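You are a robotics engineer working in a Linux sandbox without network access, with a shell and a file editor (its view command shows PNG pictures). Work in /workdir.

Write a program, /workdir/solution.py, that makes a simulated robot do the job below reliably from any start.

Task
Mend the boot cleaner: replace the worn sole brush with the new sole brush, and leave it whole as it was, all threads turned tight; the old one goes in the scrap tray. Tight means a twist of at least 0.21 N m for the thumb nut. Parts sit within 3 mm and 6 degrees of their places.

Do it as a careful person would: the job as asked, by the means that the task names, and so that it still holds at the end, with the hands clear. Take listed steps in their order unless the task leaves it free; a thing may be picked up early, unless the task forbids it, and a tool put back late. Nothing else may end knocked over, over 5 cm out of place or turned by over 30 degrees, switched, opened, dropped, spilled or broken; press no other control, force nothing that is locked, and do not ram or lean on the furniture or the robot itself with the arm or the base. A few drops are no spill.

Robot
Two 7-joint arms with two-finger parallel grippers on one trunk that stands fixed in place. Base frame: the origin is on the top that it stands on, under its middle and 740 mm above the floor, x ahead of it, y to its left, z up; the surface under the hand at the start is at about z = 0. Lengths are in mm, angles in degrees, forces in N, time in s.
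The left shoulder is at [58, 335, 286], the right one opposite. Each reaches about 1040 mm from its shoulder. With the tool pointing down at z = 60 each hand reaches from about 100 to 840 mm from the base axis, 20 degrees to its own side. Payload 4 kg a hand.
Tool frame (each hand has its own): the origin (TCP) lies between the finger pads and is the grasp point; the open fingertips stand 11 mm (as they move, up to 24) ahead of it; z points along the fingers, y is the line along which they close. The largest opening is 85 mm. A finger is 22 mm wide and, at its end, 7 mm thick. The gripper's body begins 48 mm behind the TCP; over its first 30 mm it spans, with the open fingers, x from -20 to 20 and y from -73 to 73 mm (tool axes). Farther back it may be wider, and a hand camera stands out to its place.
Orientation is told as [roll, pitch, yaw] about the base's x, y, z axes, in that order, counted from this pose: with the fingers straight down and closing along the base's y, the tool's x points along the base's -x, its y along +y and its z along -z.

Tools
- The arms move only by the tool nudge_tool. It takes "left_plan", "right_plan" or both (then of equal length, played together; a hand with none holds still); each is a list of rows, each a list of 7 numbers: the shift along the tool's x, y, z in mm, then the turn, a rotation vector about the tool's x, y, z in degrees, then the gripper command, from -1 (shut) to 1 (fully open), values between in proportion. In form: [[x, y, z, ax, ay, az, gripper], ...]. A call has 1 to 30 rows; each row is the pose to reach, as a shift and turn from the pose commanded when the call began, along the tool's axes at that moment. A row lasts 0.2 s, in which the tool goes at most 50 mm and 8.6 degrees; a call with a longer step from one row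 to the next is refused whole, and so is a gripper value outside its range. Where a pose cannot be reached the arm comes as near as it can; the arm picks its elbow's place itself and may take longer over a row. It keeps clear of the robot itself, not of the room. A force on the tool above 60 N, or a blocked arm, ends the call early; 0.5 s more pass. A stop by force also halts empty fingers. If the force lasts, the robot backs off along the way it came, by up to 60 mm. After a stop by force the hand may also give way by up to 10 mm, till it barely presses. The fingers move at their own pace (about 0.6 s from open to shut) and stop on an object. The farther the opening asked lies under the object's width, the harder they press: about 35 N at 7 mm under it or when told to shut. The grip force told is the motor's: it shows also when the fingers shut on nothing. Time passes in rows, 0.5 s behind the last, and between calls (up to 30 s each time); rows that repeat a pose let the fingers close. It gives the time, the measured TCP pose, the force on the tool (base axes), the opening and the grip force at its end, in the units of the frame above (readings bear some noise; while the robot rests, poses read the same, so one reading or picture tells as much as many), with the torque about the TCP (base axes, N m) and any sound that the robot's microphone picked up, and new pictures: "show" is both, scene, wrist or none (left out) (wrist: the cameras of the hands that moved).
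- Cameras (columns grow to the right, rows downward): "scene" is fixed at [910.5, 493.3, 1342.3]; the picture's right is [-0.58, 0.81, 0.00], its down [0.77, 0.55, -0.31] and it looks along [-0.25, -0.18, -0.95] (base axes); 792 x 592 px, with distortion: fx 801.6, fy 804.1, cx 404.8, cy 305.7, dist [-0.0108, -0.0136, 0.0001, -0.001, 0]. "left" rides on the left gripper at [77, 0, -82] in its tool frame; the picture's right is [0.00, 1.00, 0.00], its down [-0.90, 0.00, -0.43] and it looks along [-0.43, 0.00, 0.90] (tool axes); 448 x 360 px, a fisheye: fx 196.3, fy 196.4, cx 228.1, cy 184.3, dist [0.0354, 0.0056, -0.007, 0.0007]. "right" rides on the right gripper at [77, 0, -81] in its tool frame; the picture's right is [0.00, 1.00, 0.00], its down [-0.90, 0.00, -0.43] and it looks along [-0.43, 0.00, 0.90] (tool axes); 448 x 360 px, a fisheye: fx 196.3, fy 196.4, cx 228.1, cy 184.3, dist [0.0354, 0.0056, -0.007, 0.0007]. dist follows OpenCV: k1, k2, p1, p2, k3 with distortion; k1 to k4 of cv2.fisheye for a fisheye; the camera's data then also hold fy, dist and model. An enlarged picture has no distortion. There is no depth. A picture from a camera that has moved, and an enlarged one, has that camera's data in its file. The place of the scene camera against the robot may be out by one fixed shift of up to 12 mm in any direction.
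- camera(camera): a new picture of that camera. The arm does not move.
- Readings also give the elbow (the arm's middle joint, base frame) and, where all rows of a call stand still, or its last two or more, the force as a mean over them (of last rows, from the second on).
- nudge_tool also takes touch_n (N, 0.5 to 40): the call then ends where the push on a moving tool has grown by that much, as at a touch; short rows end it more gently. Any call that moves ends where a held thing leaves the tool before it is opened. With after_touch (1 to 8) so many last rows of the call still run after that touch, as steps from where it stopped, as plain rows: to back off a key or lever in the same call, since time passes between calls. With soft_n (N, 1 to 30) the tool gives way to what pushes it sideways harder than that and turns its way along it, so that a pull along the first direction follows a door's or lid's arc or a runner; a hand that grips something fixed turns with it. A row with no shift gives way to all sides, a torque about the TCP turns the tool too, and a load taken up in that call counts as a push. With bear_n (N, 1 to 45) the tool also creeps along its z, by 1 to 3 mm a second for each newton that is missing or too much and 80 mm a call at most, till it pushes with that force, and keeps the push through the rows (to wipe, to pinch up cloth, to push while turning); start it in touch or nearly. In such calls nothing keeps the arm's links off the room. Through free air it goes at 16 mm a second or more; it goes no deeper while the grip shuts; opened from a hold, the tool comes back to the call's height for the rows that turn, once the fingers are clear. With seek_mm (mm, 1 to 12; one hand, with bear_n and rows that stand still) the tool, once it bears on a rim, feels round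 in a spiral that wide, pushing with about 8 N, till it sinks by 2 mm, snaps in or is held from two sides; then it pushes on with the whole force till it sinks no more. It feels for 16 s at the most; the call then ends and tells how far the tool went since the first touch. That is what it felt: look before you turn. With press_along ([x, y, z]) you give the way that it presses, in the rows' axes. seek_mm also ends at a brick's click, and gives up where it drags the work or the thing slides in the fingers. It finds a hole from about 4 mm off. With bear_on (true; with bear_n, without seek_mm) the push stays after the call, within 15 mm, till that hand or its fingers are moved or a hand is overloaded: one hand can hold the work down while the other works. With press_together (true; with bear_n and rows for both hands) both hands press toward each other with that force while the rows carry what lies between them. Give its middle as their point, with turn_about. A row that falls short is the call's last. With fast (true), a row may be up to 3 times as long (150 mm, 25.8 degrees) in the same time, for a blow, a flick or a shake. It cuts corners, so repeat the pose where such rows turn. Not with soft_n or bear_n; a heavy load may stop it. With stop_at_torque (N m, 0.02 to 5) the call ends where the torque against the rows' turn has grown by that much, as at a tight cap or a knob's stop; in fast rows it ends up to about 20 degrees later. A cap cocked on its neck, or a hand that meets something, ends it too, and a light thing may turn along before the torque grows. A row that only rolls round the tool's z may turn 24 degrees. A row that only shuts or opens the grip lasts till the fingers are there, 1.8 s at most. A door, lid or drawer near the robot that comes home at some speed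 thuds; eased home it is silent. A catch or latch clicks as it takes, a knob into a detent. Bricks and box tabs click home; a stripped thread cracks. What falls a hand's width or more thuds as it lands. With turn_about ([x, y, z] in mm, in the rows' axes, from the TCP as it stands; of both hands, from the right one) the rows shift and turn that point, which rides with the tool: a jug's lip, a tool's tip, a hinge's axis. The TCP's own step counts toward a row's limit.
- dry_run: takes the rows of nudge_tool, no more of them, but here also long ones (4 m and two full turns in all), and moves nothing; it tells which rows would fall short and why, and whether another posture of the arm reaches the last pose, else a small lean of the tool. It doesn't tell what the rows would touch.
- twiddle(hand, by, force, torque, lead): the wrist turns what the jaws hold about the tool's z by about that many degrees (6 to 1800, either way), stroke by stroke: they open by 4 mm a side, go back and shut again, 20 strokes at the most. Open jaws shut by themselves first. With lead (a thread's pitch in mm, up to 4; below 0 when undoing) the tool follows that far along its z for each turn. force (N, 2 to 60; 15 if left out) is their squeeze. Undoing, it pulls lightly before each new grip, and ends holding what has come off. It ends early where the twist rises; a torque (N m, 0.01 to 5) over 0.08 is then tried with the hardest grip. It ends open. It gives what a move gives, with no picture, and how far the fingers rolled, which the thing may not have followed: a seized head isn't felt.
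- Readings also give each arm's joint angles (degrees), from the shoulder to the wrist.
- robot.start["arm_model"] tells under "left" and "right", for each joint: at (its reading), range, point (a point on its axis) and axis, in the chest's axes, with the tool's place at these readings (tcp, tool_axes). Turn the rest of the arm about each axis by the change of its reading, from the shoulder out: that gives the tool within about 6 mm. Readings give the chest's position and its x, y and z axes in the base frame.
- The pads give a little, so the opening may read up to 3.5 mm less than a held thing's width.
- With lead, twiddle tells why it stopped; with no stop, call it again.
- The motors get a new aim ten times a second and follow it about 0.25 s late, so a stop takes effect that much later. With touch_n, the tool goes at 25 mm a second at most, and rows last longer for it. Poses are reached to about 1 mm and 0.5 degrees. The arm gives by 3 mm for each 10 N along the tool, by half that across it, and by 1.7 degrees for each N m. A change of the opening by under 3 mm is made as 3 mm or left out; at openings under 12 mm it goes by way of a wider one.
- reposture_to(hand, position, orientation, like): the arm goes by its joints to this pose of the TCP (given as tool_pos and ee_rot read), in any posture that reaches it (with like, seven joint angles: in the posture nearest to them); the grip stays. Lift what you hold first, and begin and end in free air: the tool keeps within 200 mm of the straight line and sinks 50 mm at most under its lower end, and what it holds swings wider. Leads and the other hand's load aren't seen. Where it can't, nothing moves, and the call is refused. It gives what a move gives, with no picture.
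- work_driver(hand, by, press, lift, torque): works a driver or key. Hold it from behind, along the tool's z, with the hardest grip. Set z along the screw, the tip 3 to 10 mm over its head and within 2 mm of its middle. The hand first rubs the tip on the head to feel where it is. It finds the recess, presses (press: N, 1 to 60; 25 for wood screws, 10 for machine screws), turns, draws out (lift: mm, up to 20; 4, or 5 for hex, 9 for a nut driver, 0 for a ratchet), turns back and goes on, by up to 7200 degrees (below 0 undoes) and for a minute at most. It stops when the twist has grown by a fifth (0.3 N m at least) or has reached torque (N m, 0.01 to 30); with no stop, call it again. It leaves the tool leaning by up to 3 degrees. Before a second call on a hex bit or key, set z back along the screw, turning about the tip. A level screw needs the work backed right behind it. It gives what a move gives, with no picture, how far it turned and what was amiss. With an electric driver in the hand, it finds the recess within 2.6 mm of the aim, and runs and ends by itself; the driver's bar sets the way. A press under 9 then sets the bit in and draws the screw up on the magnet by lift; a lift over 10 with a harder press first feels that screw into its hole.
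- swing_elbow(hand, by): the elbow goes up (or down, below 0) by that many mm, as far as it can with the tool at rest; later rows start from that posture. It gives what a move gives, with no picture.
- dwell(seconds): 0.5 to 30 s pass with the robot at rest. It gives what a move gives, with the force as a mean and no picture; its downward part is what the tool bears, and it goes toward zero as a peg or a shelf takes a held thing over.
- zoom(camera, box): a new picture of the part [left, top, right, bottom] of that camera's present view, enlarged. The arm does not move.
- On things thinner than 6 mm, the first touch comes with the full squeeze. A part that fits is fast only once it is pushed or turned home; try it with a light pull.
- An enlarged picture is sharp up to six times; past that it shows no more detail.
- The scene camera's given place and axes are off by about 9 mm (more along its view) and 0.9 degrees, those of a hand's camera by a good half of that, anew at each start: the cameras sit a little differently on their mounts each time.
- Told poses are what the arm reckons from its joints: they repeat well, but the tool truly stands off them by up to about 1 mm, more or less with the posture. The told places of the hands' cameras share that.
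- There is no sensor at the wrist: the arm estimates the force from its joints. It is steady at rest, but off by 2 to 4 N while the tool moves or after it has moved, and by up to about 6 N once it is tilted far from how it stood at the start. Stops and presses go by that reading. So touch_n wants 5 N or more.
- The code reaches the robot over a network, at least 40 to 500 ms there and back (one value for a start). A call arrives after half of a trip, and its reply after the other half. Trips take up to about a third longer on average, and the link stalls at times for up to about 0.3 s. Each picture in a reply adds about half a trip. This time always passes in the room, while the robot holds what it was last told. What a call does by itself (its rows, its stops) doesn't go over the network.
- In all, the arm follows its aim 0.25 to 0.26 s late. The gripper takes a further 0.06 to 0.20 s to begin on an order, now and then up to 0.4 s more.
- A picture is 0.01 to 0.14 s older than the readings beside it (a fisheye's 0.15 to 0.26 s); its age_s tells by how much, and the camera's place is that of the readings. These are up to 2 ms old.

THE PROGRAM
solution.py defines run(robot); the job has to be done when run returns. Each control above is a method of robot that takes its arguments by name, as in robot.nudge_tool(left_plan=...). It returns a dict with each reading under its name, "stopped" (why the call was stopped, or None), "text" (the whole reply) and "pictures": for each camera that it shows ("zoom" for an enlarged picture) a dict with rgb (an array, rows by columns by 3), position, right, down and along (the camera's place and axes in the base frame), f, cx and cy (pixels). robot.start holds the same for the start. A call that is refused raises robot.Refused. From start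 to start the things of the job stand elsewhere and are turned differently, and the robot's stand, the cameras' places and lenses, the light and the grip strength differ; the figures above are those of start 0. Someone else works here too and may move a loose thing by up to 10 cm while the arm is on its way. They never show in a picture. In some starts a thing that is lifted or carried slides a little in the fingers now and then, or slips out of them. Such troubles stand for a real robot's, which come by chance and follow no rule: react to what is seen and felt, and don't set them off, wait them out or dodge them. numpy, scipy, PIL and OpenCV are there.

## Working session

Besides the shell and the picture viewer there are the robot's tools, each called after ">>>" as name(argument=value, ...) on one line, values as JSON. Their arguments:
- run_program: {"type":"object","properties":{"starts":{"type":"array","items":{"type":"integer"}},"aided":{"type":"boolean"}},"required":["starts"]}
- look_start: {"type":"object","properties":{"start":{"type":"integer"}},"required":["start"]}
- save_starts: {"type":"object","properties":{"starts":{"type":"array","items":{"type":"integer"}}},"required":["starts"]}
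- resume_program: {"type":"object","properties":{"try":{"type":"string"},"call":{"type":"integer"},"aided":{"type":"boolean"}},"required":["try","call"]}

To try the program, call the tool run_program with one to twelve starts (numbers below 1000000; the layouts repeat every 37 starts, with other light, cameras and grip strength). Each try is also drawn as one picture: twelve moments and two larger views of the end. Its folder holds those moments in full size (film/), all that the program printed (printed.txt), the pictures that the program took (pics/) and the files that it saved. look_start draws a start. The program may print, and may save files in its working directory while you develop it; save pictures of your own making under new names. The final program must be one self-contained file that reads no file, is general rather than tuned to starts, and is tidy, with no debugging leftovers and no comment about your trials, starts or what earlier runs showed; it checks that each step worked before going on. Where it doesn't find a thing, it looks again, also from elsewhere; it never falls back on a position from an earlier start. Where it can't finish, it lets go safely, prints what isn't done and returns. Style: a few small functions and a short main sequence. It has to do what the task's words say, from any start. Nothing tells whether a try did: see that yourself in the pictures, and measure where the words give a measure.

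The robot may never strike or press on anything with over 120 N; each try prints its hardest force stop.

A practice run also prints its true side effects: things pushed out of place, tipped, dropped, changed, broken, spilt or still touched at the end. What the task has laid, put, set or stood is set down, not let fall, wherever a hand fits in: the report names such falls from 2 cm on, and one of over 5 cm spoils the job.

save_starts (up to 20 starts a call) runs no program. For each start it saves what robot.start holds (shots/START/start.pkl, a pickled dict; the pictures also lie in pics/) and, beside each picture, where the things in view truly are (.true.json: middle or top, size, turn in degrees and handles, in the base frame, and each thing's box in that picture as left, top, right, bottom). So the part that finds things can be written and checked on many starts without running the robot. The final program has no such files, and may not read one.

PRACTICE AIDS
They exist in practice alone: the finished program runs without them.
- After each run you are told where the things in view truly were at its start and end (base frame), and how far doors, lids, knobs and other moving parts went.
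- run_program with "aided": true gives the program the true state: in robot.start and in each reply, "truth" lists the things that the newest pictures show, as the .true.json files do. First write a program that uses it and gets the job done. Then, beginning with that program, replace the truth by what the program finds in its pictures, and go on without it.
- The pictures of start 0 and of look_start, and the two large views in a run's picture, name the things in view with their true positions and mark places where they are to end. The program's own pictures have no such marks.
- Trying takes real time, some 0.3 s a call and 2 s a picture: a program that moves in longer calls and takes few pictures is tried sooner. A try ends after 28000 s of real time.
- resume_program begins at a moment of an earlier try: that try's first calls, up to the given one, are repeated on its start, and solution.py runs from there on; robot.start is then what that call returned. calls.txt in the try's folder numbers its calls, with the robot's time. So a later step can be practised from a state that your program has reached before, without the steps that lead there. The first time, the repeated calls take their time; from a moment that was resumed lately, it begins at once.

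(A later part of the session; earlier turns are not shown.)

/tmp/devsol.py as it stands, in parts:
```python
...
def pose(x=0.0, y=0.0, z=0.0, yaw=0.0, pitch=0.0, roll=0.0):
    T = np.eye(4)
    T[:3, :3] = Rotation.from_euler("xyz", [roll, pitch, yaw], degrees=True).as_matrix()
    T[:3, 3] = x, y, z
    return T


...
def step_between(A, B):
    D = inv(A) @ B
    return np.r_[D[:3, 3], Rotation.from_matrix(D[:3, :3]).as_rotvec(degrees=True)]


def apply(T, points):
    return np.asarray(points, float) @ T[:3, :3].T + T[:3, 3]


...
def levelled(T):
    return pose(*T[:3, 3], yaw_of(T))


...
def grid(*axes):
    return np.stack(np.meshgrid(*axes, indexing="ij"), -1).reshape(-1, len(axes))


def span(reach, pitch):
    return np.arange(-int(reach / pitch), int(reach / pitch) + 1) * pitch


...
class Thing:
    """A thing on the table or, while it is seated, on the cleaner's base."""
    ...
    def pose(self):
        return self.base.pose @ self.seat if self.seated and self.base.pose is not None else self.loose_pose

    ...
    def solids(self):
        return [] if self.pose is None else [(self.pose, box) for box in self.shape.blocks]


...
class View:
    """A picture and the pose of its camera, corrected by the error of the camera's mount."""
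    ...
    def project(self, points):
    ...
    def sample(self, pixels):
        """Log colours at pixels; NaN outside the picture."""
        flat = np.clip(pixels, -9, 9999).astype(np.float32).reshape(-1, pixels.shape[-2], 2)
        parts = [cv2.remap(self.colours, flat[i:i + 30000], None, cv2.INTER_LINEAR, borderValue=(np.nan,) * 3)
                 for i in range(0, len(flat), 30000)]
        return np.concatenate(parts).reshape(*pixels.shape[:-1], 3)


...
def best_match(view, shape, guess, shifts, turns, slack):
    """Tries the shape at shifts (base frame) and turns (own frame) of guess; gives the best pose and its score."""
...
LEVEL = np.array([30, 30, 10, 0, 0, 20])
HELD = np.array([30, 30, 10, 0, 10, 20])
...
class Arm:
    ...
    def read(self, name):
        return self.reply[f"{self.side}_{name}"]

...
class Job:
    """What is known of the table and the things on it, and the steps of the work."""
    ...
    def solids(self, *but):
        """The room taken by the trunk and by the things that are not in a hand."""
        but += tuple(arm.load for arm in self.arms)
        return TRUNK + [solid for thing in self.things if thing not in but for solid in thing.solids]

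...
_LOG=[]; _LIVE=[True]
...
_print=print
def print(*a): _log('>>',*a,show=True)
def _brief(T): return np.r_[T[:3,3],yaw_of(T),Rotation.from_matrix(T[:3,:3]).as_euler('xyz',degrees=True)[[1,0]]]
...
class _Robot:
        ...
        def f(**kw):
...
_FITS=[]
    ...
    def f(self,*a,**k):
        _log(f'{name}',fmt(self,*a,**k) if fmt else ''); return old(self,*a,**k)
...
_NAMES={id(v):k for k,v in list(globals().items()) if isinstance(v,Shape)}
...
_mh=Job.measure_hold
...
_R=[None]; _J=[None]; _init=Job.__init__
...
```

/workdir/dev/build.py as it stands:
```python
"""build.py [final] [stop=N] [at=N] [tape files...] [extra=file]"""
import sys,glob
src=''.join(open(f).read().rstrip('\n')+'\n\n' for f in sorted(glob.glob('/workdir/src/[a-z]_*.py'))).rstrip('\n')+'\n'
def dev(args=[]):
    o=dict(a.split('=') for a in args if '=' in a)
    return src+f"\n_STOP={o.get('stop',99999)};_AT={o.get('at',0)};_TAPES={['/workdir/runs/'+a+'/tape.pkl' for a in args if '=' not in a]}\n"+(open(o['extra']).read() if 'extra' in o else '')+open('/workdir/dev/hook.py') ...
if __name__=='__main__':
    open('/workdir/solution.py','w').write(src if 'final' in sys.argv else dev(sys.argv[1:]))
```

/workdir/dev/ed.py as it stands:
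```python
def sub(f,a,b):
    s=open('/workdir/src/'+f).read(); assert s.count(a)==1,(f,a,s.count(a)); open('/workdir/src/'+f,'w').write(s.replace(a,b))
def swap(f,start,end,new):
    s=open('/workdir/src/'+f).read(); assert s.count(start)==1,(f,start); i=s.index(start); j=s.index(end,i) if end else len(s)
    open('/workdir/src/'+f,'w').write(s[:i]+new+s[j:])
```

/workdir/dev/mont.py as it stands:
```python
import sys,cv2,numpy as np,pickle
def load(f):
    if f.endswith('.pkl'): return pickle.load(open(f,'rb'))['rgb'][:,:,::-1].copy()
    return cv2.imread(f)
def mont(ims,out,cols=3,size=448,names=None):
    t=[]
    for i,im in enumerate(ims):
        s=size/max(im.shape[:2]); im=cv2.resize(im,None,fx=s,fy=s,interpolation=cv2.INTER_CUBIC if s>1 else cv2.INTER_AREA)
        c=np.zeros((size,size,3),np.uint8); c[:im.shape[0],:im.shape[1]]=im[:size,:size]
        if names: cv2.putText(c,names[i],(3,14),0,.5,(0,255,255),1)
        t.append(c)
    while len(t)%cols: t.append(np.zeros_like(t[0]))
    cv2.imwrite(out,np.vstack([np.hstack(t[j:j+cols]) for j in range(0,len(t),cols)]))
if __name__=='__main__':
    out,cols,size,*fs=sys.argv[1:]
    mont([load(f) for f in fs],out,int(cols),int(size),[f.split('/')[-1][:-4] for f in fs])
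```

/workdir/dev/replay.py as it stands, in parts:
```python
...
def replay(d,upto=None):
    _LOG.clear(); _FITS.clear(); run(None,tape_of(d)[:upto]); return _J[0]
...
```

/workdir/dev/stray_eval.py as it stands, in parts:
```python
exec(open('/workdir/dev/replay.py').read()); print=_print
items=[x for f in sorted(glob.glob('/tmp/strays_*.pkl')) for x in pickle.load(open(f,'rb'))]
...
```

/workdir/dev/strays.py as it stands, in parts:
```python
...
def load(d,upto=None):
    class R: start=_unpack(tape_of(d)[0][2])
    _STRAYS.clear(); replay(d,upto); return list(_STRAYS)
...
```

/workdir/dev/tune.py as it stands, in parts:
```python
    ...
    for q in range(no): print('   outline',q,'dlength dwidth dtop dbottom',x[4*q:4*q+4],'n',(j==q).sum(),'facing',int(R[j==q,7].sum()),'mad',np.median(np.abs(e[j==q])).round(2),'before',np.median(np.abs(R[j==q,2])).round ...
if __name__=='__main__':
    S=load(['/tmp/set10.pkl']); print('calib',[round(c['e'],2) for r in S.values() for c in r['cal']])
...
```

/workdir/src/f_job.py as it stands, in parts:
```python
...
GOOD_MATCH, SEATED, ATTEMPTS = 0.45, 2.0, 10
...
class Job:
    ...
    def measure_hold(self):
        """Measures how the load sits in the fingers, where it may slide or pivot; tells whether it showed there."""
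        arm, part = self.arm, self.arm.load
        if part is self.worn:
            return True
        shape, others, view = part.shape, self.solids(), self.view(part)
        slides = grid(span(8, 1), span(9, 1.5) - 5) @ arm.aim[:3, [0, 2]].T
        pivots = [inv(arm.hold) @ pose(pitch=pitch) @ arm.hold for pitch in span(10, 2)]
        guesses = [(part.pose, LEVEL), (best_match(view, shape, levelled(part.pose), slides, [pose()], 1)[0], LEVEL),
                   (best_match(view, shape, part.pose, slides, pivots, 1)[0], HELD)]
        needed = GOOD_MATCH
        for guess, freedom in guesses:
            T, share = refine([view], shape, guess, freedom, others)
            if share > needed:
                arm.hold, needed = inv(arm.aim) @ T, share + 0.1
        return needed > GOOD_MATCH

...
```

View /tmp/m.png

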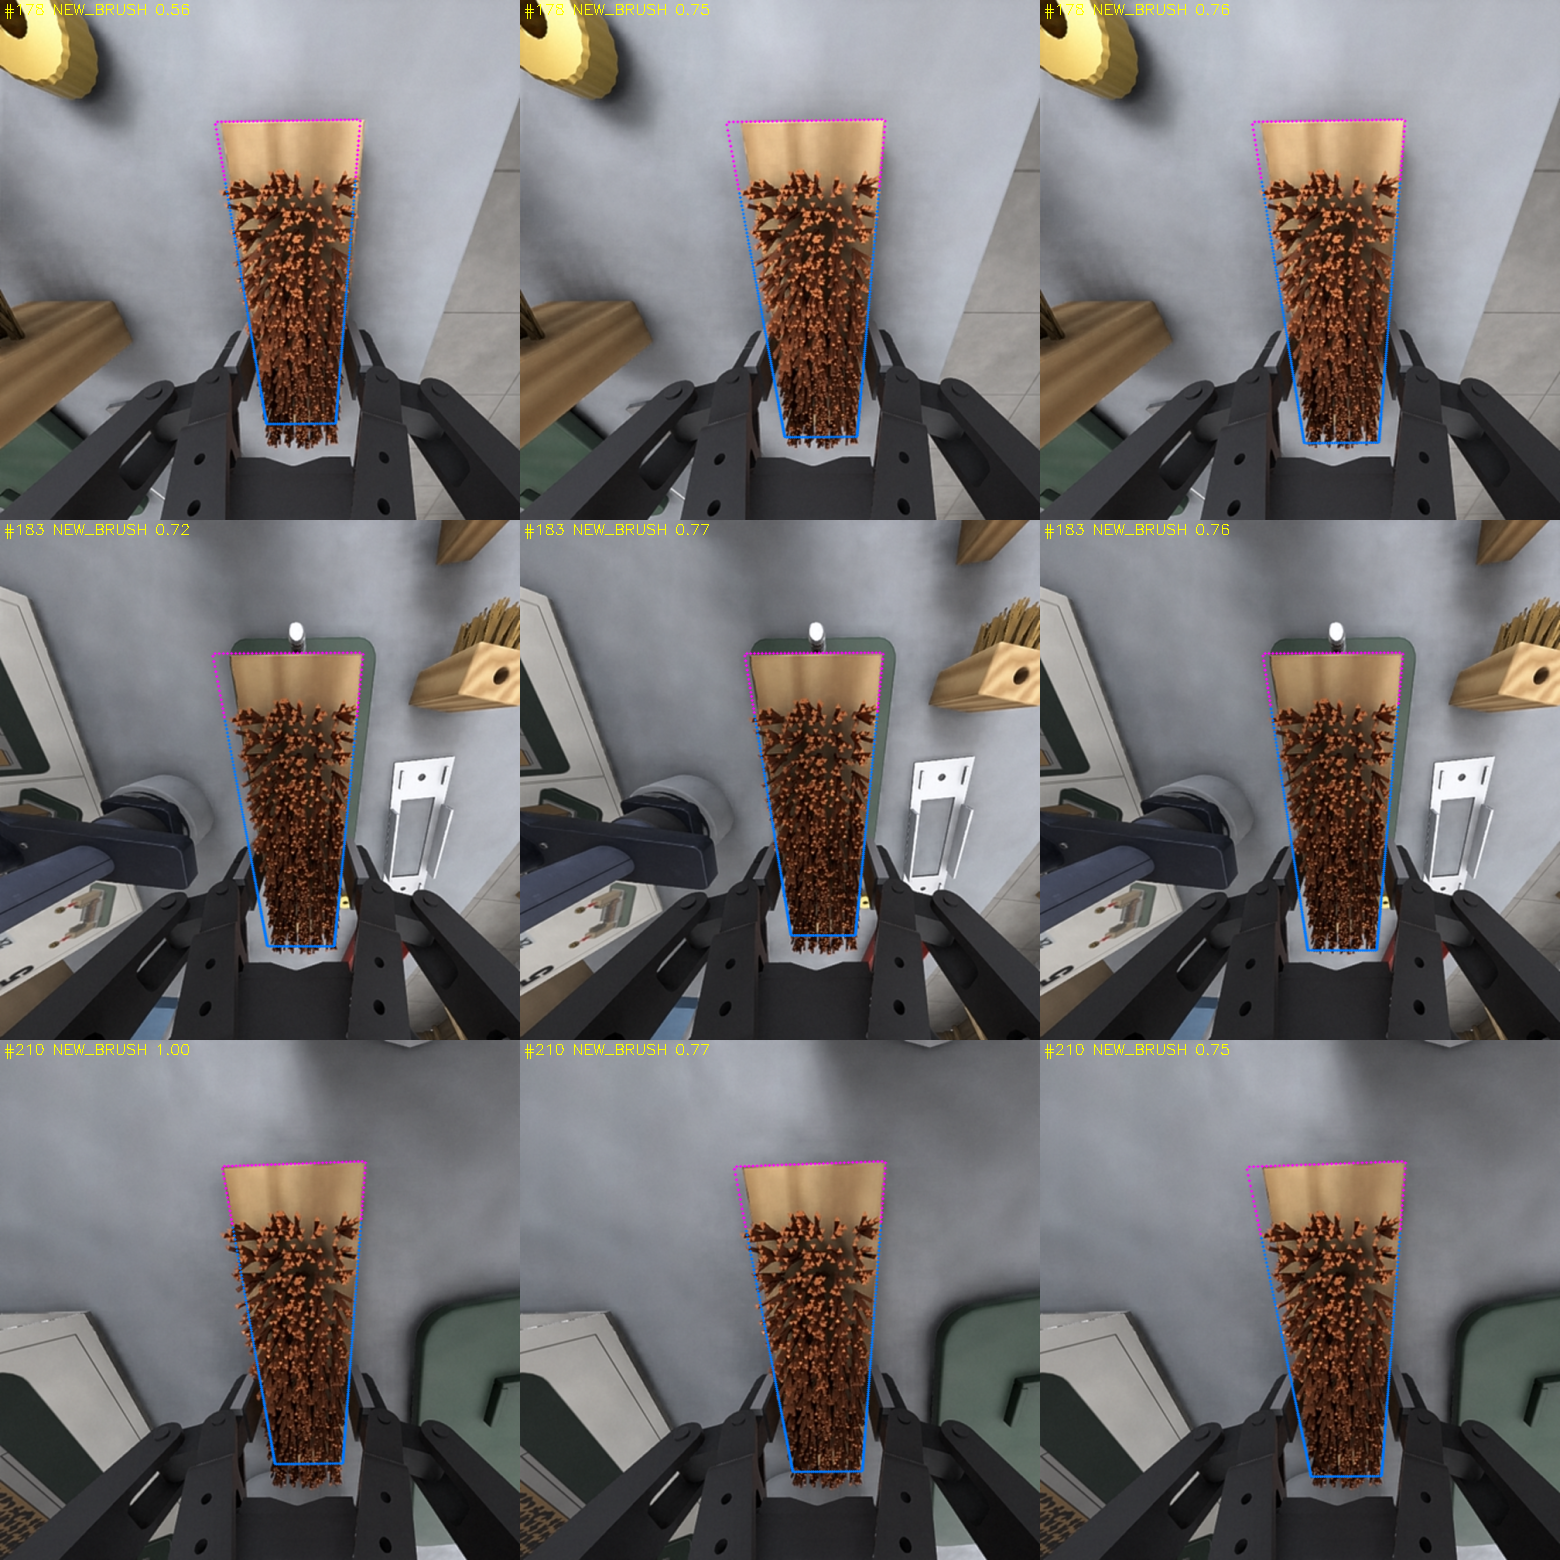

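```bash
cd /workdir; nproc; cat > dev/hold_set.py <<'E'
"""collect measure_hold calls from tapes"""
exec(open('/workdir/dev/replay.py').read())
import os,pickle,copy
from multiprocessing import Pool
def one(d):
    out=[]; old=Job.measure_hold; ov=Job.view; last=[None]
    def view(s,*a): last[0]=ov(s,*a); return last[0]
    def mh(s,*a):
        arm=s.arm; part=arm.load; P,H=part.pose.copy(),arm.hold.copy(); others=s.solids(); who=sys._getframe(1).f_code.co_name
        r=old(s,*a)
        if part is not s.worn:
            v=last[0]; n=len(_R[0].rec)-1
            tr=[x for x in _R[0].truth if x['name']==part.name or x['name'][:5]==part.name[:5]=='keepe']
            tr=min(tr,key=lambda x:norm(np.array(x.get('centre') or x['top'])-P[:3,3])) if tr else None
            out.append(dict(d=d,n=n,who=who,shape=_NAMES[id(part.shape)],lens=v.lens,pose=v.pose,vs=v.solids,P=P,H=H,aim=arm.aim.copy(),others=others,truth=tr,got=arm.hold.copy(),ok=r))
        return r
    Job.measure_hold=mh; Job.view=view
    try: replay(d)
    except BaseException as e: _print(d,repr(e))
    Job.measure_hold=old; Job.view=ov
    _print(d,len(out),_LOG[-2][:60],_LOG[-1],flush=True)
    return out
if __name__=='__main__':
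    ds=[p.split('/')[-2] for a in sys.argv[2:] for p in sorted(glob.glob(f'/workdir/runs/{a}*/tape.pkl'))]
    with Pool(4) as p: R=sum(p.map(one,ds,1),[])
    pickle.dump(R,open(sys.argv[1],'wb')); _print(len(R))
E
ls runs/*/tape.pkl | awk -F/ '{print substr($2,1,3)}' | uniq -c | tail -15; time OMP_NUM_THREADS=1 python3 dev/hold_set.py /tmp/holds.pkl 029 031 025 027 2>&1 | grep -v '^>>' | tail -30
```

```text
2
      3 015
      4 016
      6 017
      6 018
      1 019
      1 020
      1 022
      3 023
      3 024
      3 025
      5 026
      1 027
      5 028
      8 029
      3 031
029_start19 5 TAPE MISMATCH 176 nudge_tool zoom calls 175 time 471.9 cpu 16
029_start11 17   #356 l 2 {'touch_n': 15} t999.4 p[592.2 256.7 250.7] r[  0 calls 356 time 999.4 cpu 20
029_start1 18   #398 r 2 {'touch_n': 15} t1117.0 p[ 217.4 -137.2  250.7] r calls 398 time 1117.0 cpu 19
029_start20 17   #351 l 2 {'touch_n': 15} t995.9 p[567.9 297.1 250.2] r[  0 calls 351 time 995.9 cpu 20
029_start26 17   #373 l 2 {'touch_n': 15} t1077.8 p[519.4 266.8 250.5] r[ - calls 373 time 1077.8 cpu 20
029_start8 17   #431 l 2 {'touch_n': 15} t1279.2 p[ 236.6 -332.1  235.6] r calls 431 time 1279.2 cpu 18
029_start3 17   #382 l 2 {'touch_n': 15} t1117.1 p[550.  242.9 250.7] r[ 0 calls 382 time 1117.1 cpu 20
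029_start5 17   #366 l 2 {'touch_n': 15} t1009.4 p[535.4 172.8 250.4] r[   calls 366 time 1009.4 cpu 21
031_start28 15 locate base calls 300 time 770.8 cpu 20
025_start14 5 TAPE MISMATCH 190 nudge_tool zoom calls 189 time 538.9 cpu 17
031_start31 16 locate thumb nut calls 300 time 761.3 cpu 18
031_start33 13     fit#300 NUT [184.7 195.7   0.   75.    0.    0. ] share  calls 300 time 742.9 cpu 18
027_start0 0 TAPE MISMATCH 5 camera nudge_tool calls 4 time 13.8 cpu 3
025_start16 0 TAPE MISMATCH 69 nudge_tool camera calls 68 time 236.6 cpu 15
025_start9 0 TAPE MISMATCH 66 nudge_tool camera calls 65 time 211.4 cpu 14
174
real	2m13.820s
user	4m6.253s
sys	0m14.811s
```

```bash
cd /workdir; cat > dev/hold_eval.py <<'E'
exec(open('/workdir/dev/replay.py').read())
import pickle,types
from multiprocessing import Pool
R=pickle.load(open('/tmp/holds.pkl','rb'))
def trial(r,d=np.zeros(3)):
    shape=globals()[r['shape']]; v=View(r['lens']); v.pose,v.solids=r['pose'],r['vs']
    P=pose(*(r['aim'][:3,:3]@d))@r['P']; part=Thing('x',shape); part.pose=P
    arm=types.SimpleNamespace(load=part,aim=r['aim'],hold=inv(r['aim'])@P)
    job=types.SimpleNamespace(arm=arm,worn=None,solids=lambda:r['others'],view=lambda p:v)
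    _FITS.clear(); ok=_mh(job); T=r['aim']@arm.hold
    share=max([f[-1] for f in _FITS if np.allclose(f[4],T)],default=0)
    return T,ok,share
def err(r,T):
    shape=globals()[r['shape']]; t=r['truth']
    c=apply(T,shape.corners.mean(0)); return (c-np.array(t['centre']))@r['aim'][:3,:3]
def one(i):
    r=R[i]; rng=np.random.default_rng(i); t0=time.process_time(); T,ok,share=trial(r); dt=time.process_time()-t0
    ds=[np.array([rng.uniform(-3,3),rng.uniform(-1.5,1.5),rng.choice([0,0,rng.uniform(0,8)]) if r['who']=='place' else 0]) for k in range(3)]
    return T,ok,share,dt,[step_between(T,trial(r,d)[0]) for d in ds]
if __name__=='__main__':
    with Pool(2) as p: O=p.map(one,range(len(R)),4)
    for sh in ('NEW_BRUSH','FRAME','SIDE_BRUSH','NUT'):
        I=[i for i,r in enumerate(R) if r['shape']==sh]; E=np.array([err(R[i],O[i][0]) for i in I]); m=np.median(E,0)
        _print(sh,len(I),'median',m,'std',E.std(0),'cpu',np.mean([O[i][3] for i in I]).round(2),'shares',np.percentile([O[i][2] for i in I],[0,10,50]).round(2).tolist())
        for i,e in zip(I,E):
            D=np.abs(np.array(O[i][4]))[:,[0,1,2,4]].max(0)
            if abs(e-m)[2]>1.8 or abs(e-m)[:2].max()>2.2 or D.max()>1.2 or not O[i][1]: _print('   ',R[i]['d'],R[i]['n'],R[i]['who'],'err',e-m,'pitch',_brief(O[i][0])[4].round(1),R[i]['truth'].get('tilt'),f'share {O[i][2]:.2f} perturbed',D)
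E
time OMP_NUM_THREADS=1 python3 dev/hold_eval.py
```

```text
multiprocessing.pool.RemoteTraceback: 
"""
Traceback (most recent call last):
  File "/workdir/dev/hold_eval.py", line 17, in one
    r=R[i]; rng=np.random.default_rng(i); t0=time.process_time(); T,ok,share=trial(r); dt=time.process_time()-t0
                                                                             ~~~~~^^^
  File "/workdir/dev/hold_eval.py", line 10, in trial
    _FITS.clear(); ok=_mh(job); T=r['aim']@arm.hold
                      ~~~^^^^^
  File "/tmp/devsol.py", line 872, in measure_hold
    T, share = refine([view], shape, guess, freedom, others)
               ~~~~~~^^^^^^^^^^^^^^^^^^^^^^^^^^^^^^^^^^^^^^^
  File "/tmp/devsol.py", line 1308, in refine
    R,share=_refine(views,shape,T,freedom,solids,*a,**k); n=len(_R[0].rec)-1
                                                                ^^^^^^^^^
AttributeError: 'NoneType' object has no attribute 'rec'
"""

The above exception was the direct cause of the following exception:

Traceback (most recent call last):
  File "/workdir/dev/hold_eval.py", line 21, in <module>
    with Pool(2) as p: O=p.map(one,range(len(R)),4)
                         ~~~~~^^^^^^^^^^^^^^^^^^^^^
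AttributeError: 'NoneType' object has no attribute 'rec'

real	0m1.955s
user	0m3.165s
sys	0m0.148s
```

```bash
cd /workdir; sed -i "s/^def trial/_R[0]=types.SimpleNamespace(rec=[0])\ndef trial/" dev/hold_eval.py; time OMP_NUM_THREADS=1 python3 dev/hold_eval.py
```

```text
NEW_BRUSH 24 median [0.5 0.5 1.2] std [16.5  0.8  2.4] cpu 0.1 shares [0.0, 0.82, 0.99]
    029_start1 201 pick err [-82.2  -0.8  -0.7] pitch 0.0 0 share 0.00 perturbed [2.7 0.9 0.  0. ]
    029_start11 178 pick err [-3.1 -0.6 -0.9] pitch 0.0 0 share 1.00 perturbed [0. 0. 0. 0.]
    029_start26 192 pick err [2.3 0.4 0.4] pitch 0.0 0 share 1.00 perturbed [0. 0. 0. 0.]
    029_start3 197 pick err [ 0.  -0.1  0. ] pitch 0.0 0 share 1.00 perturbed [2.2 2.9 9.9 1. ]
    031_start28 201 place err [-0.1 -0.7 -1.2] pitch 0.0 0 share 1.00 perturbed [1.4 1.5 5.5 0. ]
    031_start31 178 pick err [ 1.5 -1.3  7. ] pitch 0.0 0 share 0.75 perturbed [2.  1.8 6.5 1.2]
    031_start31 183 place err [ 1.7 -1.8  8.8] pitch 0.0 0 share 0.72 perturbed [2.5 2.2 8.7 1.7]
    031_start31 197 place err [-1.7  0.6  0.8] pitch -1.7 1 share 0.98 perturbed [ 4.2  5.5 12.3  1.7]
    031_start31 210 pick err [-1.5  0.6 -1.1] pitch 0.0 0 share 1.00 perturbed [0.9 0.6 3.  0. ]
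    031_start31 214 place err [-1.2  1.1 -0.7] pitch 0.0 0 share 1.00 perturbed [1.1 1.3 3.7 0. ]
FRAME 32 median [0.3 0.3 0.3] std [1.1 0.9 0.7] cpu 0.13 shares [0.78, 0.91, 0.96]
    031_start31 147 place err [-1.   1.  -0.3] pitch 0.0 0 share 0.95 perturbed [1.4 0.  0.2 0. ]
    031_start33 236 place err [-1.1  1.  -1.9] pitch 0.0 1 share 0.78 perturbed [3.2 0.1 1.5 0. ]
SIDE_BRUSH 64 median [ 0.2  0.3 -0.6] std [1.2 1.1 0.8] cpu 0.08 shares [0.66, 0.74, 0.85]
    029_start11 133 place err [-2.2  0.2  0.7] pitch 0.0 0 share 0.80 perturbed [0.2 0.  0.1 0. ]
    029_start11 222 pick err [-2.4 -0.1  0.8] pitch 0.0 0 share 0.98 perturbed [0.1 0.  0.1 0. ]
    029_start11 227 place err [-3.3  0.1  2.1] pitch 0.0 0 share 0.94 perturbed [0. 0. 0. 0.]
    029_start19 154 place err [-0.2 -2.1  1.9] pitch 0.0 0 share 0.84 perturbed [0. 0. 0. 0.]
    029_start20 118 place err [ 1.6  2.3 -0.7] pitch 0.0 0 share 0.85 perturbed [0.2 0.2 0.2 0. ]
    031_start31 282 pick err [-2.4  1.2  1. ] pitch 0.0 0 share 1.00 perturbed [0. 0. 0. 0.]
    031_start31 287 place err [-2.6  0.9  1.4] pitch 0.0 0 share 0.98 perturbed [0. 0. 0. 0.]
NUT 54 median [ 0.2  0.5 -0.2] std [1.  1.  0.7] cpu 0.08 shares [0.79, 0.92, 0.99]
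    029_start26 105 place err [-2.1  0.6  1.9] pitch 0.0 0 share 0.94 perturbed [0. 0. 0. 0.]
    029_start26 292 pick err [-2.7  0.8  2.1] pitch 0.0 0 share 0.96 perturbed [0. 0. 0. 0.]
    025_start14 63 place err [-0.6  1.3  1.2] pitch 0.0 0 share 0.93 perturbed [2.1 6.6 5.2 0. ]
real	0m33.791s
user	1m6.324s
sys	0m0.160s
```

```bash
cd /workdir; cat > /tmp/e.py <<'E'
exec(open('/workdir/dev/ed.py').read())
swap('f_job.py','        slides = grid(span(8, 1)','        needed = GOOD_MATCH\n        for guess','''        shifts, slides = (grid(span(8, 1), span(2, 1), falls) @ arm.aim[:3, :3].T for falls in ([0], span(9, 1.5) - 5))
        pivots = [inv(arm.hold) @ pose(pitch=pitch) @ arm.hold for pitch in span(10, 2)]
        guesses = [(best_match(view, shape, part.pose, shifts, [pose()], 1)[0], LEVEL),
                   (best_match(view, shape, levelled(part.pose), slides, [pose()], 1)[0], LEVEL),
                   (best_match(view, shape, part.pose, slides, pivots, 1)[0], HELD)]
''')
E
python3 /tmp/e.py; time OMP_NUM_THREADS=1 python3 dev/hold_eval.py
```

```text
NEW_BRUSH 24 median [0.4 0.7 0.8] std [16.4  0.7  1.1] cpu 0.36 shares [0.0, 0.97, 1.0]
    029_start1 201 pick err [-82.1  -1.   -0.3] pitch 0.0 0 share 0.00 perturbed [2.7 0.9 0.  0. ]
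    029_start11 178 pick err [-2.9 -0.8 -0.5] pitch 0.0 0 share 1.00 perturbed [0. 0. 0. 0.]
    029_start26 192 pick err [2.5 0.2 0.8] pitch 0.0 0 share 1.00 perturbed [0. 0. 0. 0.]
    029_start26 196 place err [1.8 0.4 2.1] pitch 0.0 0 share 1.00 perturbed [0. 0. 0. 0.]
    029_start8 238 place err [-0.   0.1  1.9] pitch 0.0 0 share 0.98 perturbed [0. 0. 0. 0.]
    031_start31 197 place err [-0.  -0.5  3.5] pitch 0.0 1 share 0.77 perturbed [1.3 1.  4.5 1.2]
FRAME 32 median [0.3 0.3 0.3] std [1.1 0.9 0.7] cpu 0.34 shares [0.78, 0.91, 0.96]
    031_start33 236 place err [-1.1  0.9 -1.9] pitch 0.0 1 share 0.78 perturbed [0.1 0.1 1.6 0.9]
SIDE_BRUSH 64 median [ 0.2  0.4 -0.6] std [1.2 1.1 0.8] cpu 0.14 shares [0.65, 0.74, 0.85]
    029_start11 133 place err [-2.3  0.2  0.8] pitch 0.0 0 share 0.79 perturbed [0.1 0.  0.1 0. ]
    029_start11 222 pick err [-2.5 -0.1  0.8] pitch 0.0 0 share 0.98 perturbed [0.1 0.  0.1 0. ]
    029_start11 227 place err [-3.3  0.1  2.1] pitch 0.0 0 share 0.94 perturbed [0. 0. 0. 0.]
    029_start19 154 place err [-0.2 -2.2  1.9] pitch 0.0 0 share 0.84 perturbed [0. 0. 0. 0.]
    029_start20 118 place err [ 1.6  2.2 -0.7] pitch 0.0 0 share 0.85 perturbed [0.1 0.2 0.2 0. ]
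    031_start31 282 pick err [-2.3  1.2  1. ] pitch 0.0 0 share 1.00 perturbed [0.1 0.  0.  0. ]
    031_start31 287 place err [-2.6  0.9  1.4] pitch 0.0 0 share 0.98 perturbed [0. 0. 0. 0.]
NUT 54 median [ 0.2  0.5 -0.1] std [1.  1.  0.7] cpu 0.13 shares [0.79, 0.92, 0.99]
    029_start26 105 place err [-2.1  0.6  1.9] pitch 0.0 0 share 0.94 perturbed [0. 0. 0. 0.]
    029_start26 292 pick err [-2.7  0.8  2. ] pitch 0.0 0 share 0.96 perturbed [0. 0. 0. 0.]
real	1m13.214s
user	2m18.133s
sys	0m5.455s
```

```bash
cd /workdir; cat runs/030_start33/printed.txt; wc -l runs/030_start33/calls.txt; ls runs/030_start33/pics | grep png | tail -32 | tr '\n' ' '; tail -75 runs/030_start33/calls.txt | cut -c1-110 | head -40; stat -c '%y %n' runs/029_start1/calls.txt runs/029_start8/calls.txt runs/030_start27/calls.txt runs/030_start36/calls.txt runs/031_start31/calls.txt
```

```text
the thumb nut slipped from the fingers; trying again
the fingers met something on their way to the thumb nut; trying again
the fingers met something on their way to the thumb nut; trying again
the fingers met something on their way to the thumb nut; trying again
the fingers met something on their way to the thumb nut; trying again
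the fingers met something on their way to the thumb nut; trying again
the fingers met something on their way to the thumb nut; trying again
the fingers met something on their way to the thumb nut; trying again
the fingers met something on their way to the thumb nut; trying again
Stopped: the thumb nut could not be brought to its place. Not done: take off the thumb nut, lay down the side brush, lay down the side brush, lay down the keeper frame, discard the worn sole brush, put in the new sole brush, put in the keeper frame, put in the side brush, put in the side brush, put on the thumb nut, put on the thumb nut.
183 runs/030_start33/calls.txt
000_left.png 000_right.png 000_scene.png 012_left.png 016_left.png 020_left.png 022_zoom.png 025_zoom.png 029_zoom.png 034_zoom.png 038_zoom.png 080_zoom.png 088_zoom.png 096_zoom.png 137_zoom.png 139_zoom.png 143_zoom.png 146_zoom.png 148_zoom.png 159_right.png 161_zoom.png 163_zoom.png 167_zoom.png 170_zoom.png 176_zoom.png 183_zoom.png 189_zoom.png 196_zoom.png 202_zoom.png 209_zoom.png 215_zoom.png 109 356.1 s nudge_tool
110 356.9 s nudge_tool
111 357.0 s zoom
112 361.9 s nudge_tool
113 362.6 s nudge_tool
114 362.7 s zoom
115 368.2 s nudge_tool
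116 368.3 s zoom
117 370.6 s nudge_tool
118 372.1 s nudge_tool
119 373.3 s nudge_tool
120 374.9 s nudge_tool
121 375.9 s nudge_tool
122 378.8 s nudge_tool
123 379.9 s nudge_tool
124 381.7 s nudge_tool
125 384.3 s nudge_tool
126 384.4 s camera
127 389.5 s nudge_tool
128 389.6 s zoom
129 394.5 s nudge_tool
130 394.6 s zoom
131 399.4 s nudge_tool
132 400.9 s swing_elbow
133 400.9 s zoom
134 406.6 s nudge_tool
135 407.6 s nudge_tool
136 407.7 s zoom
137 410.2 s nudge_tool
138 413.9 s nudge_tool
139 414.9 s nudge_tool
140 416.7 s nudge_tool
141 418.8 s nudge_tool
142 418.9 s zoom
143 421.4 s nudge_tool
144 425.0 s nudge_tool
145 426.2 s nudge_tool
146 428.0 s nudge_tool
147 430.2 s nudge_tool
148 430.3 s zoom
1970-01-01 00:00:00.000000000 +0000 runs/029_start1/calls.txt
1970-01-01 00:00:00.000000000 +0000 runs/029_start8/calls.txt
1970-01-01 00:00:00.000000000 +0000 runs/030_start27/calls.txt
1970-01-01 00:00:00.000000000 +0000 runs/030_start36/calls.txt
1970-01-01 00:00:00.000000000 +0000 runs/031_start31/calls.txt
```

```bash
cd /workdir; python3 - <<'E'
import sys; sys.path.insert(0,'dev')
from mont import mont
import cv2
n=['148_zoom','159_right','161_zoom','163_zoom','167_zoom','170_zoom','176_zoom','215_zoom']
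mont([cv2.imread(f'runs/030_start33/pics/{x}.png') for x in n],'/tmp/m.png',4,400,n)
E
```

```text
(no output)
```

View /tmp/m.png

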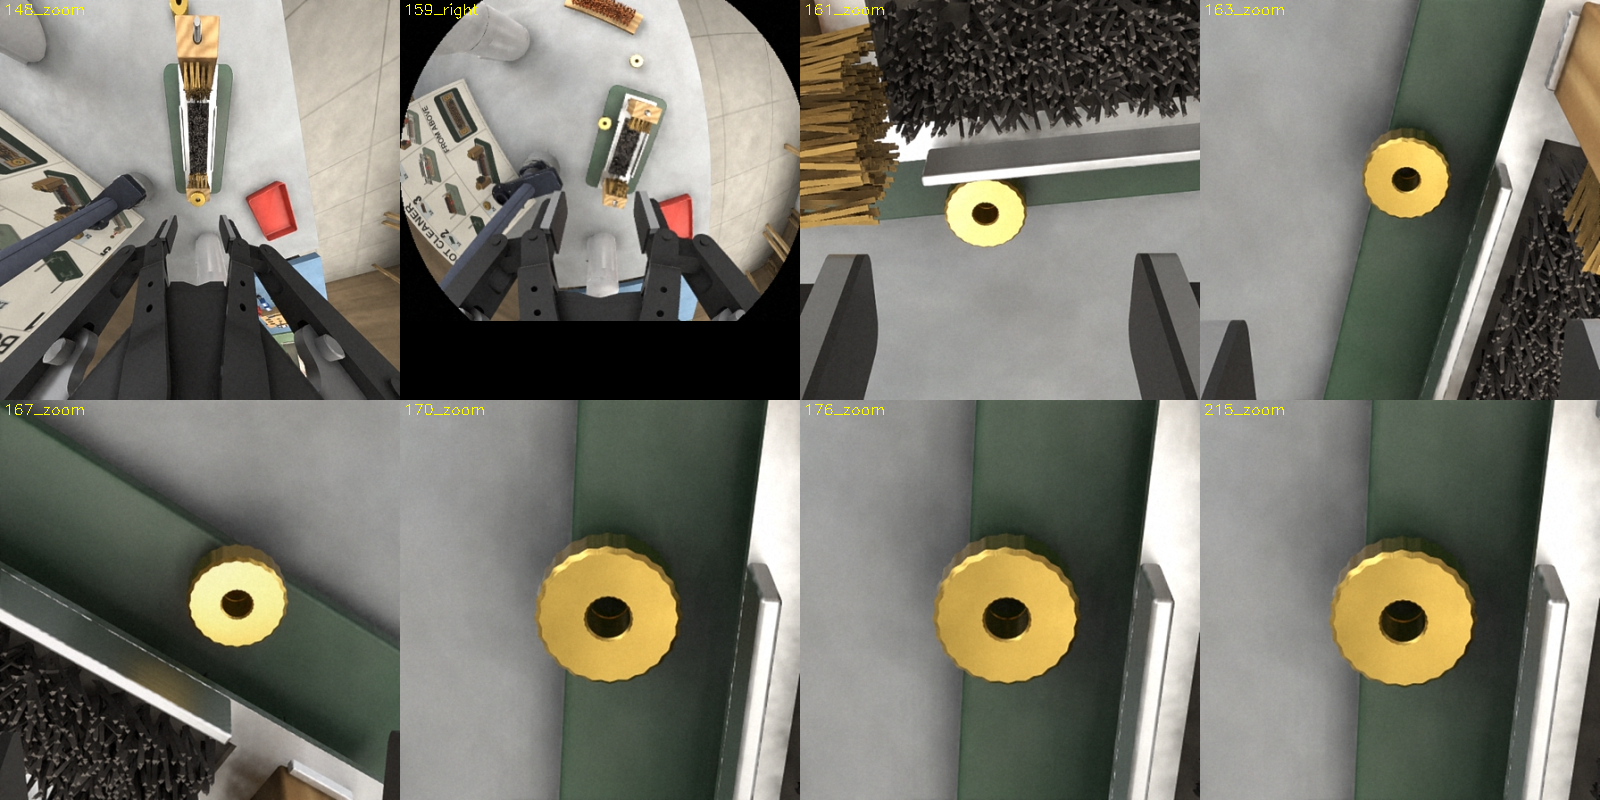

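```bash
cd /workdir; ds=$(ls runs/*/tape.pkl | grep -v -E '02[68]_|022_|023_|024_' | xargs -n1 dirname); echo $ds | wc -w; python3 dev/events.py $ds 2>&1 | grep -E 'LOST' | cut -c1-200 | head -40; python3 - <<'E'
import pickle
t=pickle.load(open('/workdir/runs/031_start33/tape.pkl','rb'))
for x in t[0][2]['truth']: print({k:v for k,v in x.items() if k!='box'})
E
cat runs/030_*/printed.txt | sort | uniq -c | cut -c1-150
```

```text
61
/011_start0 58 LOST thumb nut [574. 249. 121.   0.] [632. 280. 121.   0.] t 162.5 stopped in row 11 (left hand): the held thing left the tool; the commanded pose is now the
016_start37 58 LOST thumb nut [575. 252. 142.   0.] [401. 121.   8.   0.] t 200.3 stopped in row 10 (left hand): the held thing left the tool; the commanded pose is now the
/017_start7 280 LOST side brush [581. -14. 186.   1.] [592. -34.  25.  90.] t 711.0 stopped in row 5 (right hand): the held thing left the tool; the commanded pose is now the
/018_start4 243 LOST side brush [327. 210.  53.   0.] [ 583.  132. -569.   50.] t 638.1 stopped in row 4 (right hand): the held thing left the tool; the commanded pose is now the
025_start14 182 LOST new sole brush [ 921. -216.   23.    8.] [739.  -5. 315.  16.] t 518.7 
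025_start16 65 LOST thumb nut [500. -84.  78.  18.] [545. -60.   8. 180.] t 229.2 
025_start16 462 LOST thumb nut [412. 331. 459. 135.] [1236.  492. -725.   90.] t 1285.8 
025_start16 473 LOST side brush [411. 186.  84.  23.] [368. 124.  25.  90.] t 1312.0 
/025_start9 119 LOST thumb nut [212. 320.  78.  19.] [192. 375.   8. 180.] t 354.5 
/025_start9 313 LOST thumb nut [432. -55.  15.  90.] [437. -60.  15.  90.] t 865.5 
/025_start9 336 LOST side brush [198. 180.  83.  23.] [229. 137.  36.  73.] t 925.7 
/025_start9 354 LOST side brush [238. 187.  36.  71.] [243. 189.  25.  90.] t 971.1 
/025_start9 361 LOST side brush [217. 182.  42.  11.] [223. 182.  38.   0.] t 990.2 
/025_start9 383 LOST side brush [194. 184.  82.   8.] [173. 125.  32.  78.] t 1040.2 
/025_start9 408 LOST side brush [220. 183.  41.   9.] [227. 185.  38.   0.] t 1109.4 
/025_start9 430 LOST side brush [177. 187.  93.  38.] [172. 304.  25.  90.] t 1160.3 
{'name': 'boot cleaner base', 'centre': [227.0, -8.0, 62.0], 'size': [270.0, 140.0, 123.0], 'yaw': 56.0, 'tilt': 0, 'foot_top_z': [0.0, 123.0]}
{'name': 'keeper frame', 'centre': [227.0, -8.0, 42.0], 'size': [244.0, 72.0, 24.0], 'yaw': 56.0, 'tilt': 0, 'foot_top_z': [30.0, 54.0]}
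{'name': 'new sole brush', 'centre': [283.0, 314.0, 20.0], 'size': [170.0, 50.0, 40.0], 'yaw': -45.0, 'tilt': 0, 'foot_top_z': [0.0, 40.0]}
{'name': 'side brush', 'centre': [177.0, -81.0, 71.0], 'size': [54.0, 50.0, 75.0], 'yaw': 56.0, 'tilt': 0, 'foot_top_z': [34.0, 109.0]}
{'name': 'side brush', 'centre': [276.0, 66.0, 71.0], 'size': [54.0, 50.0, 75.0], 'yaw': -124.0, 'tilt': 0, 'foot_top_z': [34.0, 109.0]}
{'name': 'thumb nut', 'centre': [171.0, -91.0, 117.0], 'size': [30.0, 30.0, 16.0], 'yaw': 56.0, 'tilt': 0, 'foot_top_z': [109.0, 125.0]}
{'name': 'thumb nut', 'centre': [282.0, 76.0, 117.0], 'size': [30.0, 30.0, 16.0], 'yaw': 56.0, 'tilt': 0, 'foot_top_z': [109.0, 125.0]}
{'name': 'worn sole brush', 'centre': [227.0, -8.0, 34.0], 'size': [170.0, 50.0, 40.0], 'yaw': 56.0, 'tilt': 0, 'foot_top_z': [14.0, 54.0]}
{'name': 'scrap', 'top': [325.0, -330.0, 4.0], 'size': [214.0, 104.0], 'yaw': 90.0}
{'name': 'scrap tray', 'centre': [325.0, -330.0, 15.0], 'size': [220.0, 110.0, 30.0], 'yaw': 90.0, 'tilt': 0, 'foot_top_z': [0.0, 30.0]}
      1 Stopped: the thumb nut could not be brought to its place. Not done: take off the thumb nut, lay down the side brush, lay down the side brush, 
      1 Stopped: there is no room to put the new sole brush down. Not done: put in the new sole brush, put in the keeper frame, put in the side brush,
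      8 The boot cleaner is mended.
      8 the fingers met something on their way to the thumb nut; trying again
      1 the fingers missed the keeper frame; trying again
      1 the fingers missed the thumb nut; trying again
      2 the new sole brush did not come down on its place; trying again
      2 the side brush slipped from the fingers; trying again
      1 the thumb nut does not come free; trying again
      1 the thumb nut slipped from the fingers; trying again
```

```bash
cd /workdir; cat > /tmp/c.py <<'E'
exec(open('/workdir/dev/replay.py').read())
import pickle
R=pickle.load(open('/tmp/holds.pkl','rb'))
seen=set()
np.set_printoptions(precision=2)
for r in R:
    if (r['d'],r['shape']) in seen or r['shape']=='FRAME' or not r['ok']: continue
    seen.add((r['d'],r['shape']))
    v=View(r['lens']); v.pose=r['pose']; T=r['aim']@r['got']
    P={'NUT':[grid(np.linspace(-12,-6,8),np.linspace(-7,7,8),[16])],'NEW_BRUSH':[grid(np.linspace(-50,50,40),np.linspace(-20,20,20),[38])],'SIDE_BRUSH':[grid(np.linspace(-13,13,8),np.linspace(8,20,8),[75]),grid(np.linspace(18,36,8),np.linspace(-15,15,8),[72])]}[r['shape']]
    for p in P:
        c=v.sample(v.project(apply(T,p))[None])[0]
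        _print(r['d'],r['shape'].ljust(10),'G-B',np.nanpercentile(c[:,1]-c[:,2],[10,50,90]),'R-G',np.nanpercentile(c[:,0]-c[:,1],[10,50,90]),'G',np.nanmedian(c[:,1]).round(2))
E
python3 /tmp/c.py | sort -k2,2 -s | awk 'NR%2'; cat dev/stray_eval.py; ls -la /tmp/*.pkl
```

```text
029_start1 NEW_BRUSH  G-B [0.12 0.26 0.32] R-G [0.15 0.36 0.43] G 4.19
029_start20 NEW_BRUSH  G-B [0.11 0.25 0.32] R-G [0.16 0.37 0.44] G 3.98
029_start3 NEW_BRUSH  G-B [0.08 0.23 0.31] R-G [0.14 0.37 0.46] G 4.21
029_start8 NEW_BRUSH  G-B [0.15 0.28 0.35] R-G [0.18 0.4  0.49] G 4.14
031_start31 NEW_BRUSH  G-B [-0.03  0.25  0.32] R-G [0.01 0.4  0.5 ] G 4.3
029_start1 NUT        G-B [0.51 0.52 0.54] R-G [0.13 0.14 0.14] G 4.88
029_start19 NUT        G-B [0.53 0.56 0.57] R-G [0.22 0.23 0.23] G 4.87
029_start26 NUT        G-B [0.53 0.55 0.56] R-G [0.18 0.19 0.2 ] G 4.88
029_start5 NUT        G-B [0.57 0.59 0.59] R-G [0.18 0.18 0.19] G 5.01
031_start28 NUT        G-B [0.43 0.48 0.53] R-G [0.05 0.08 0.11] G 5.5
031_start33 NUT        G-B [0.17 0.33 0.58] R-G [0.01 0.02 0.18] G 5.49
029_start1 SIDE_BRUSH G-B [0.23 0.26 0.28] R-G [0.13 0.15 0.17] G 4.69
029_start11 SIDE_BRUSH G-B [0.21 0.23 0.26] R-G [0.15 0.16 0.18] G 4.65
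029_start19 SIDE_BRUSH G-B [0.26 0.27 0.3 ] R-G [0.21 0.23 0.24] G 4.7
029_start20 SIDE_BRUSH G-B [0.25 0.27 0.28] R-G [0.12 0.14 0.17] G 4.56
029_start26 SIDE_BRUSH G-B [0.27 0.29 0.31] R-G [0.18 0.2  0.22] G 4.83
029_start3 SIDE_BRUSH G-B [0.18 0.2  0.21] R-G [0.13 0.15 0.16] G 4.71
029_start5 SIDE_BRUSH G-B [0.31 0.32 0.34] R-G [0.2  0.21 0.23] G 4.79
029_start8 SIDE_BRUSH G-B [0.24 0.25 0.28] R-G [0.14 0.16 0.18] G 4.88
031_start28 SIDE_BRUSH G-B [0.27 0.28 0.3 ] R-G [0.13 0.15 0.17] G 4.81
031_start31 SIDE_BRUSH G-B [0.24 0.26 0.27] R-G [0.15 0.17 0.2 ] G 4.9
031_start33 SIDE_BRUSH G-B [0.26 0.28 0.31] R-G [0.18 0.19 0.21] G 4.48
025_start14 SIDE_BRUSH G-B [0.19 0.2  0.22] R-G [0.12 0.13 0.15] G 4.69
exec(open('/workdir/dev/replay.py').read()); print=_print
items=[x for f in sorted(glob.glob('/tmp/strays_*.pkl')) for x in pickle.load(open(f,'rb'))]
last=None; keep=[]; same=0
for i,(d,vs,isnut,place,solids,T0,o0) in enumerate(items):
    if d=='025_start16' and o0<0.3 or last is not None and norm(last-T0[:3,3])<3: continue
    last=T0[:3,3]; views=[]
    for lens,P,s in vs: v=View(lens); v.pose,v.solids=P,s; views.append(v)
    shape=NUT if isnut else SIDE_BRUSH; known=[(T,b+[[-6],[6]]) for T,b in solids]
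    T,o=_rp(views,shape,place,known); c=shape.corners.mean(0)
    dp=norm(apply(T,c)-apply(T0,c)); da=np.degrees(np.arccos(np.clip(T[:3,2]@T0[:3,2],-1,1)))
    if dp>2 or da>8 or o<0.75: print(i,d,'nut' if isnut else 'side',f'old t{tilt_of(T0):.0f} {o0:.2f} new t{tilt_of(T):.0f} {o:.2f} dp {dp:.1f} da {da:.0f}'); keep.append((i,(views,shape,place,known,T,o)))
    else: same+=1
print('same',same)
ims,names=[],[]
for i,(views,shape,place,solids,T,o) in keep[:12]:
    for v in views:
        im=v.lens['rgb'][:,:,::-1].copy()
        for b in PIECES[shape]: cv2.polylines(im,[cv2.convexHull(np.int32(v.project(apply(T,b))))],True,(255,0,255),2)
        ims.append(im); names.append(f'{i} t{tilt_of(T):.0f} {o:.2f}')
mont(ims,'/tmp/m.png',6,220,names)
-rw-r--r-- 1 agent agent       761 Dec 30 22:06 /tmp/008_start0.pkl
-rw-r--r-- 1 agent agent       761 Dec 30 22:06 /tmp/008_start37.pkl
-rw-r--r-- 1 agent agent 105394883 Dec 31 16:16 /tmp/holds.pkl
-rw-r--r-- 1 agent agent 167012261 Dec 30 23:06 /tmp/set10.pkl
-rw-r--r-- 1 agent agent  38038712 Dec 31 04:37 /tmp/strays16.pkl
-rw-r--r-- 1 agent agent  68834212 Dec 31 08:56 /tmp/strays_023_start16.pkl
-rw-r--r-- 1 agent agent   1813706 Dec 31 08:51 /tmp/strays_023_start9.pkl
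-rw-r--r-- 1 agent agent         5 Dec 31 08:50 /tmp/strays_024_start16.pkl
-rw-r--r-- 1 agent agent   3625139 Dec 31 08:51 /tmp/strays_024_start9.pkl
-rw-r--r-- 1 agent agent  32596622 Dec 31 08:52 /tmp/strays_025_start16.pkl
-rw-r--r-- 1 agent agent  45287920 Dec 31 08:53 /tmp/strays_025_start9.pkl
-rw-r--r-- 1 agent agent   5436727 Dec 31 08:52 /tmp/strays_026_start16.pkl
-rw-r--r-- 1 agent agent   1813706 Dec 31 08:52 /tmp/strays_026_start2.pkl
-rw-r--r-- 1 agent agent  30789970 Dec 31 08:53 /tmp/strays_026_start4.pkl
-rw-r--r-- 1 agent agent   7248313 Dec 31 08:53 /tmp/strays_026_start7.pkl
-rw-r--r-- 1 agent agent  14493731 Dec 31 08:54 /tmp/strays_026_start9.pkl
-rw-r--r-- 1 agent agent  38065092 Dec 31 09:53 /tmp/strays_028_start2.pkl
```

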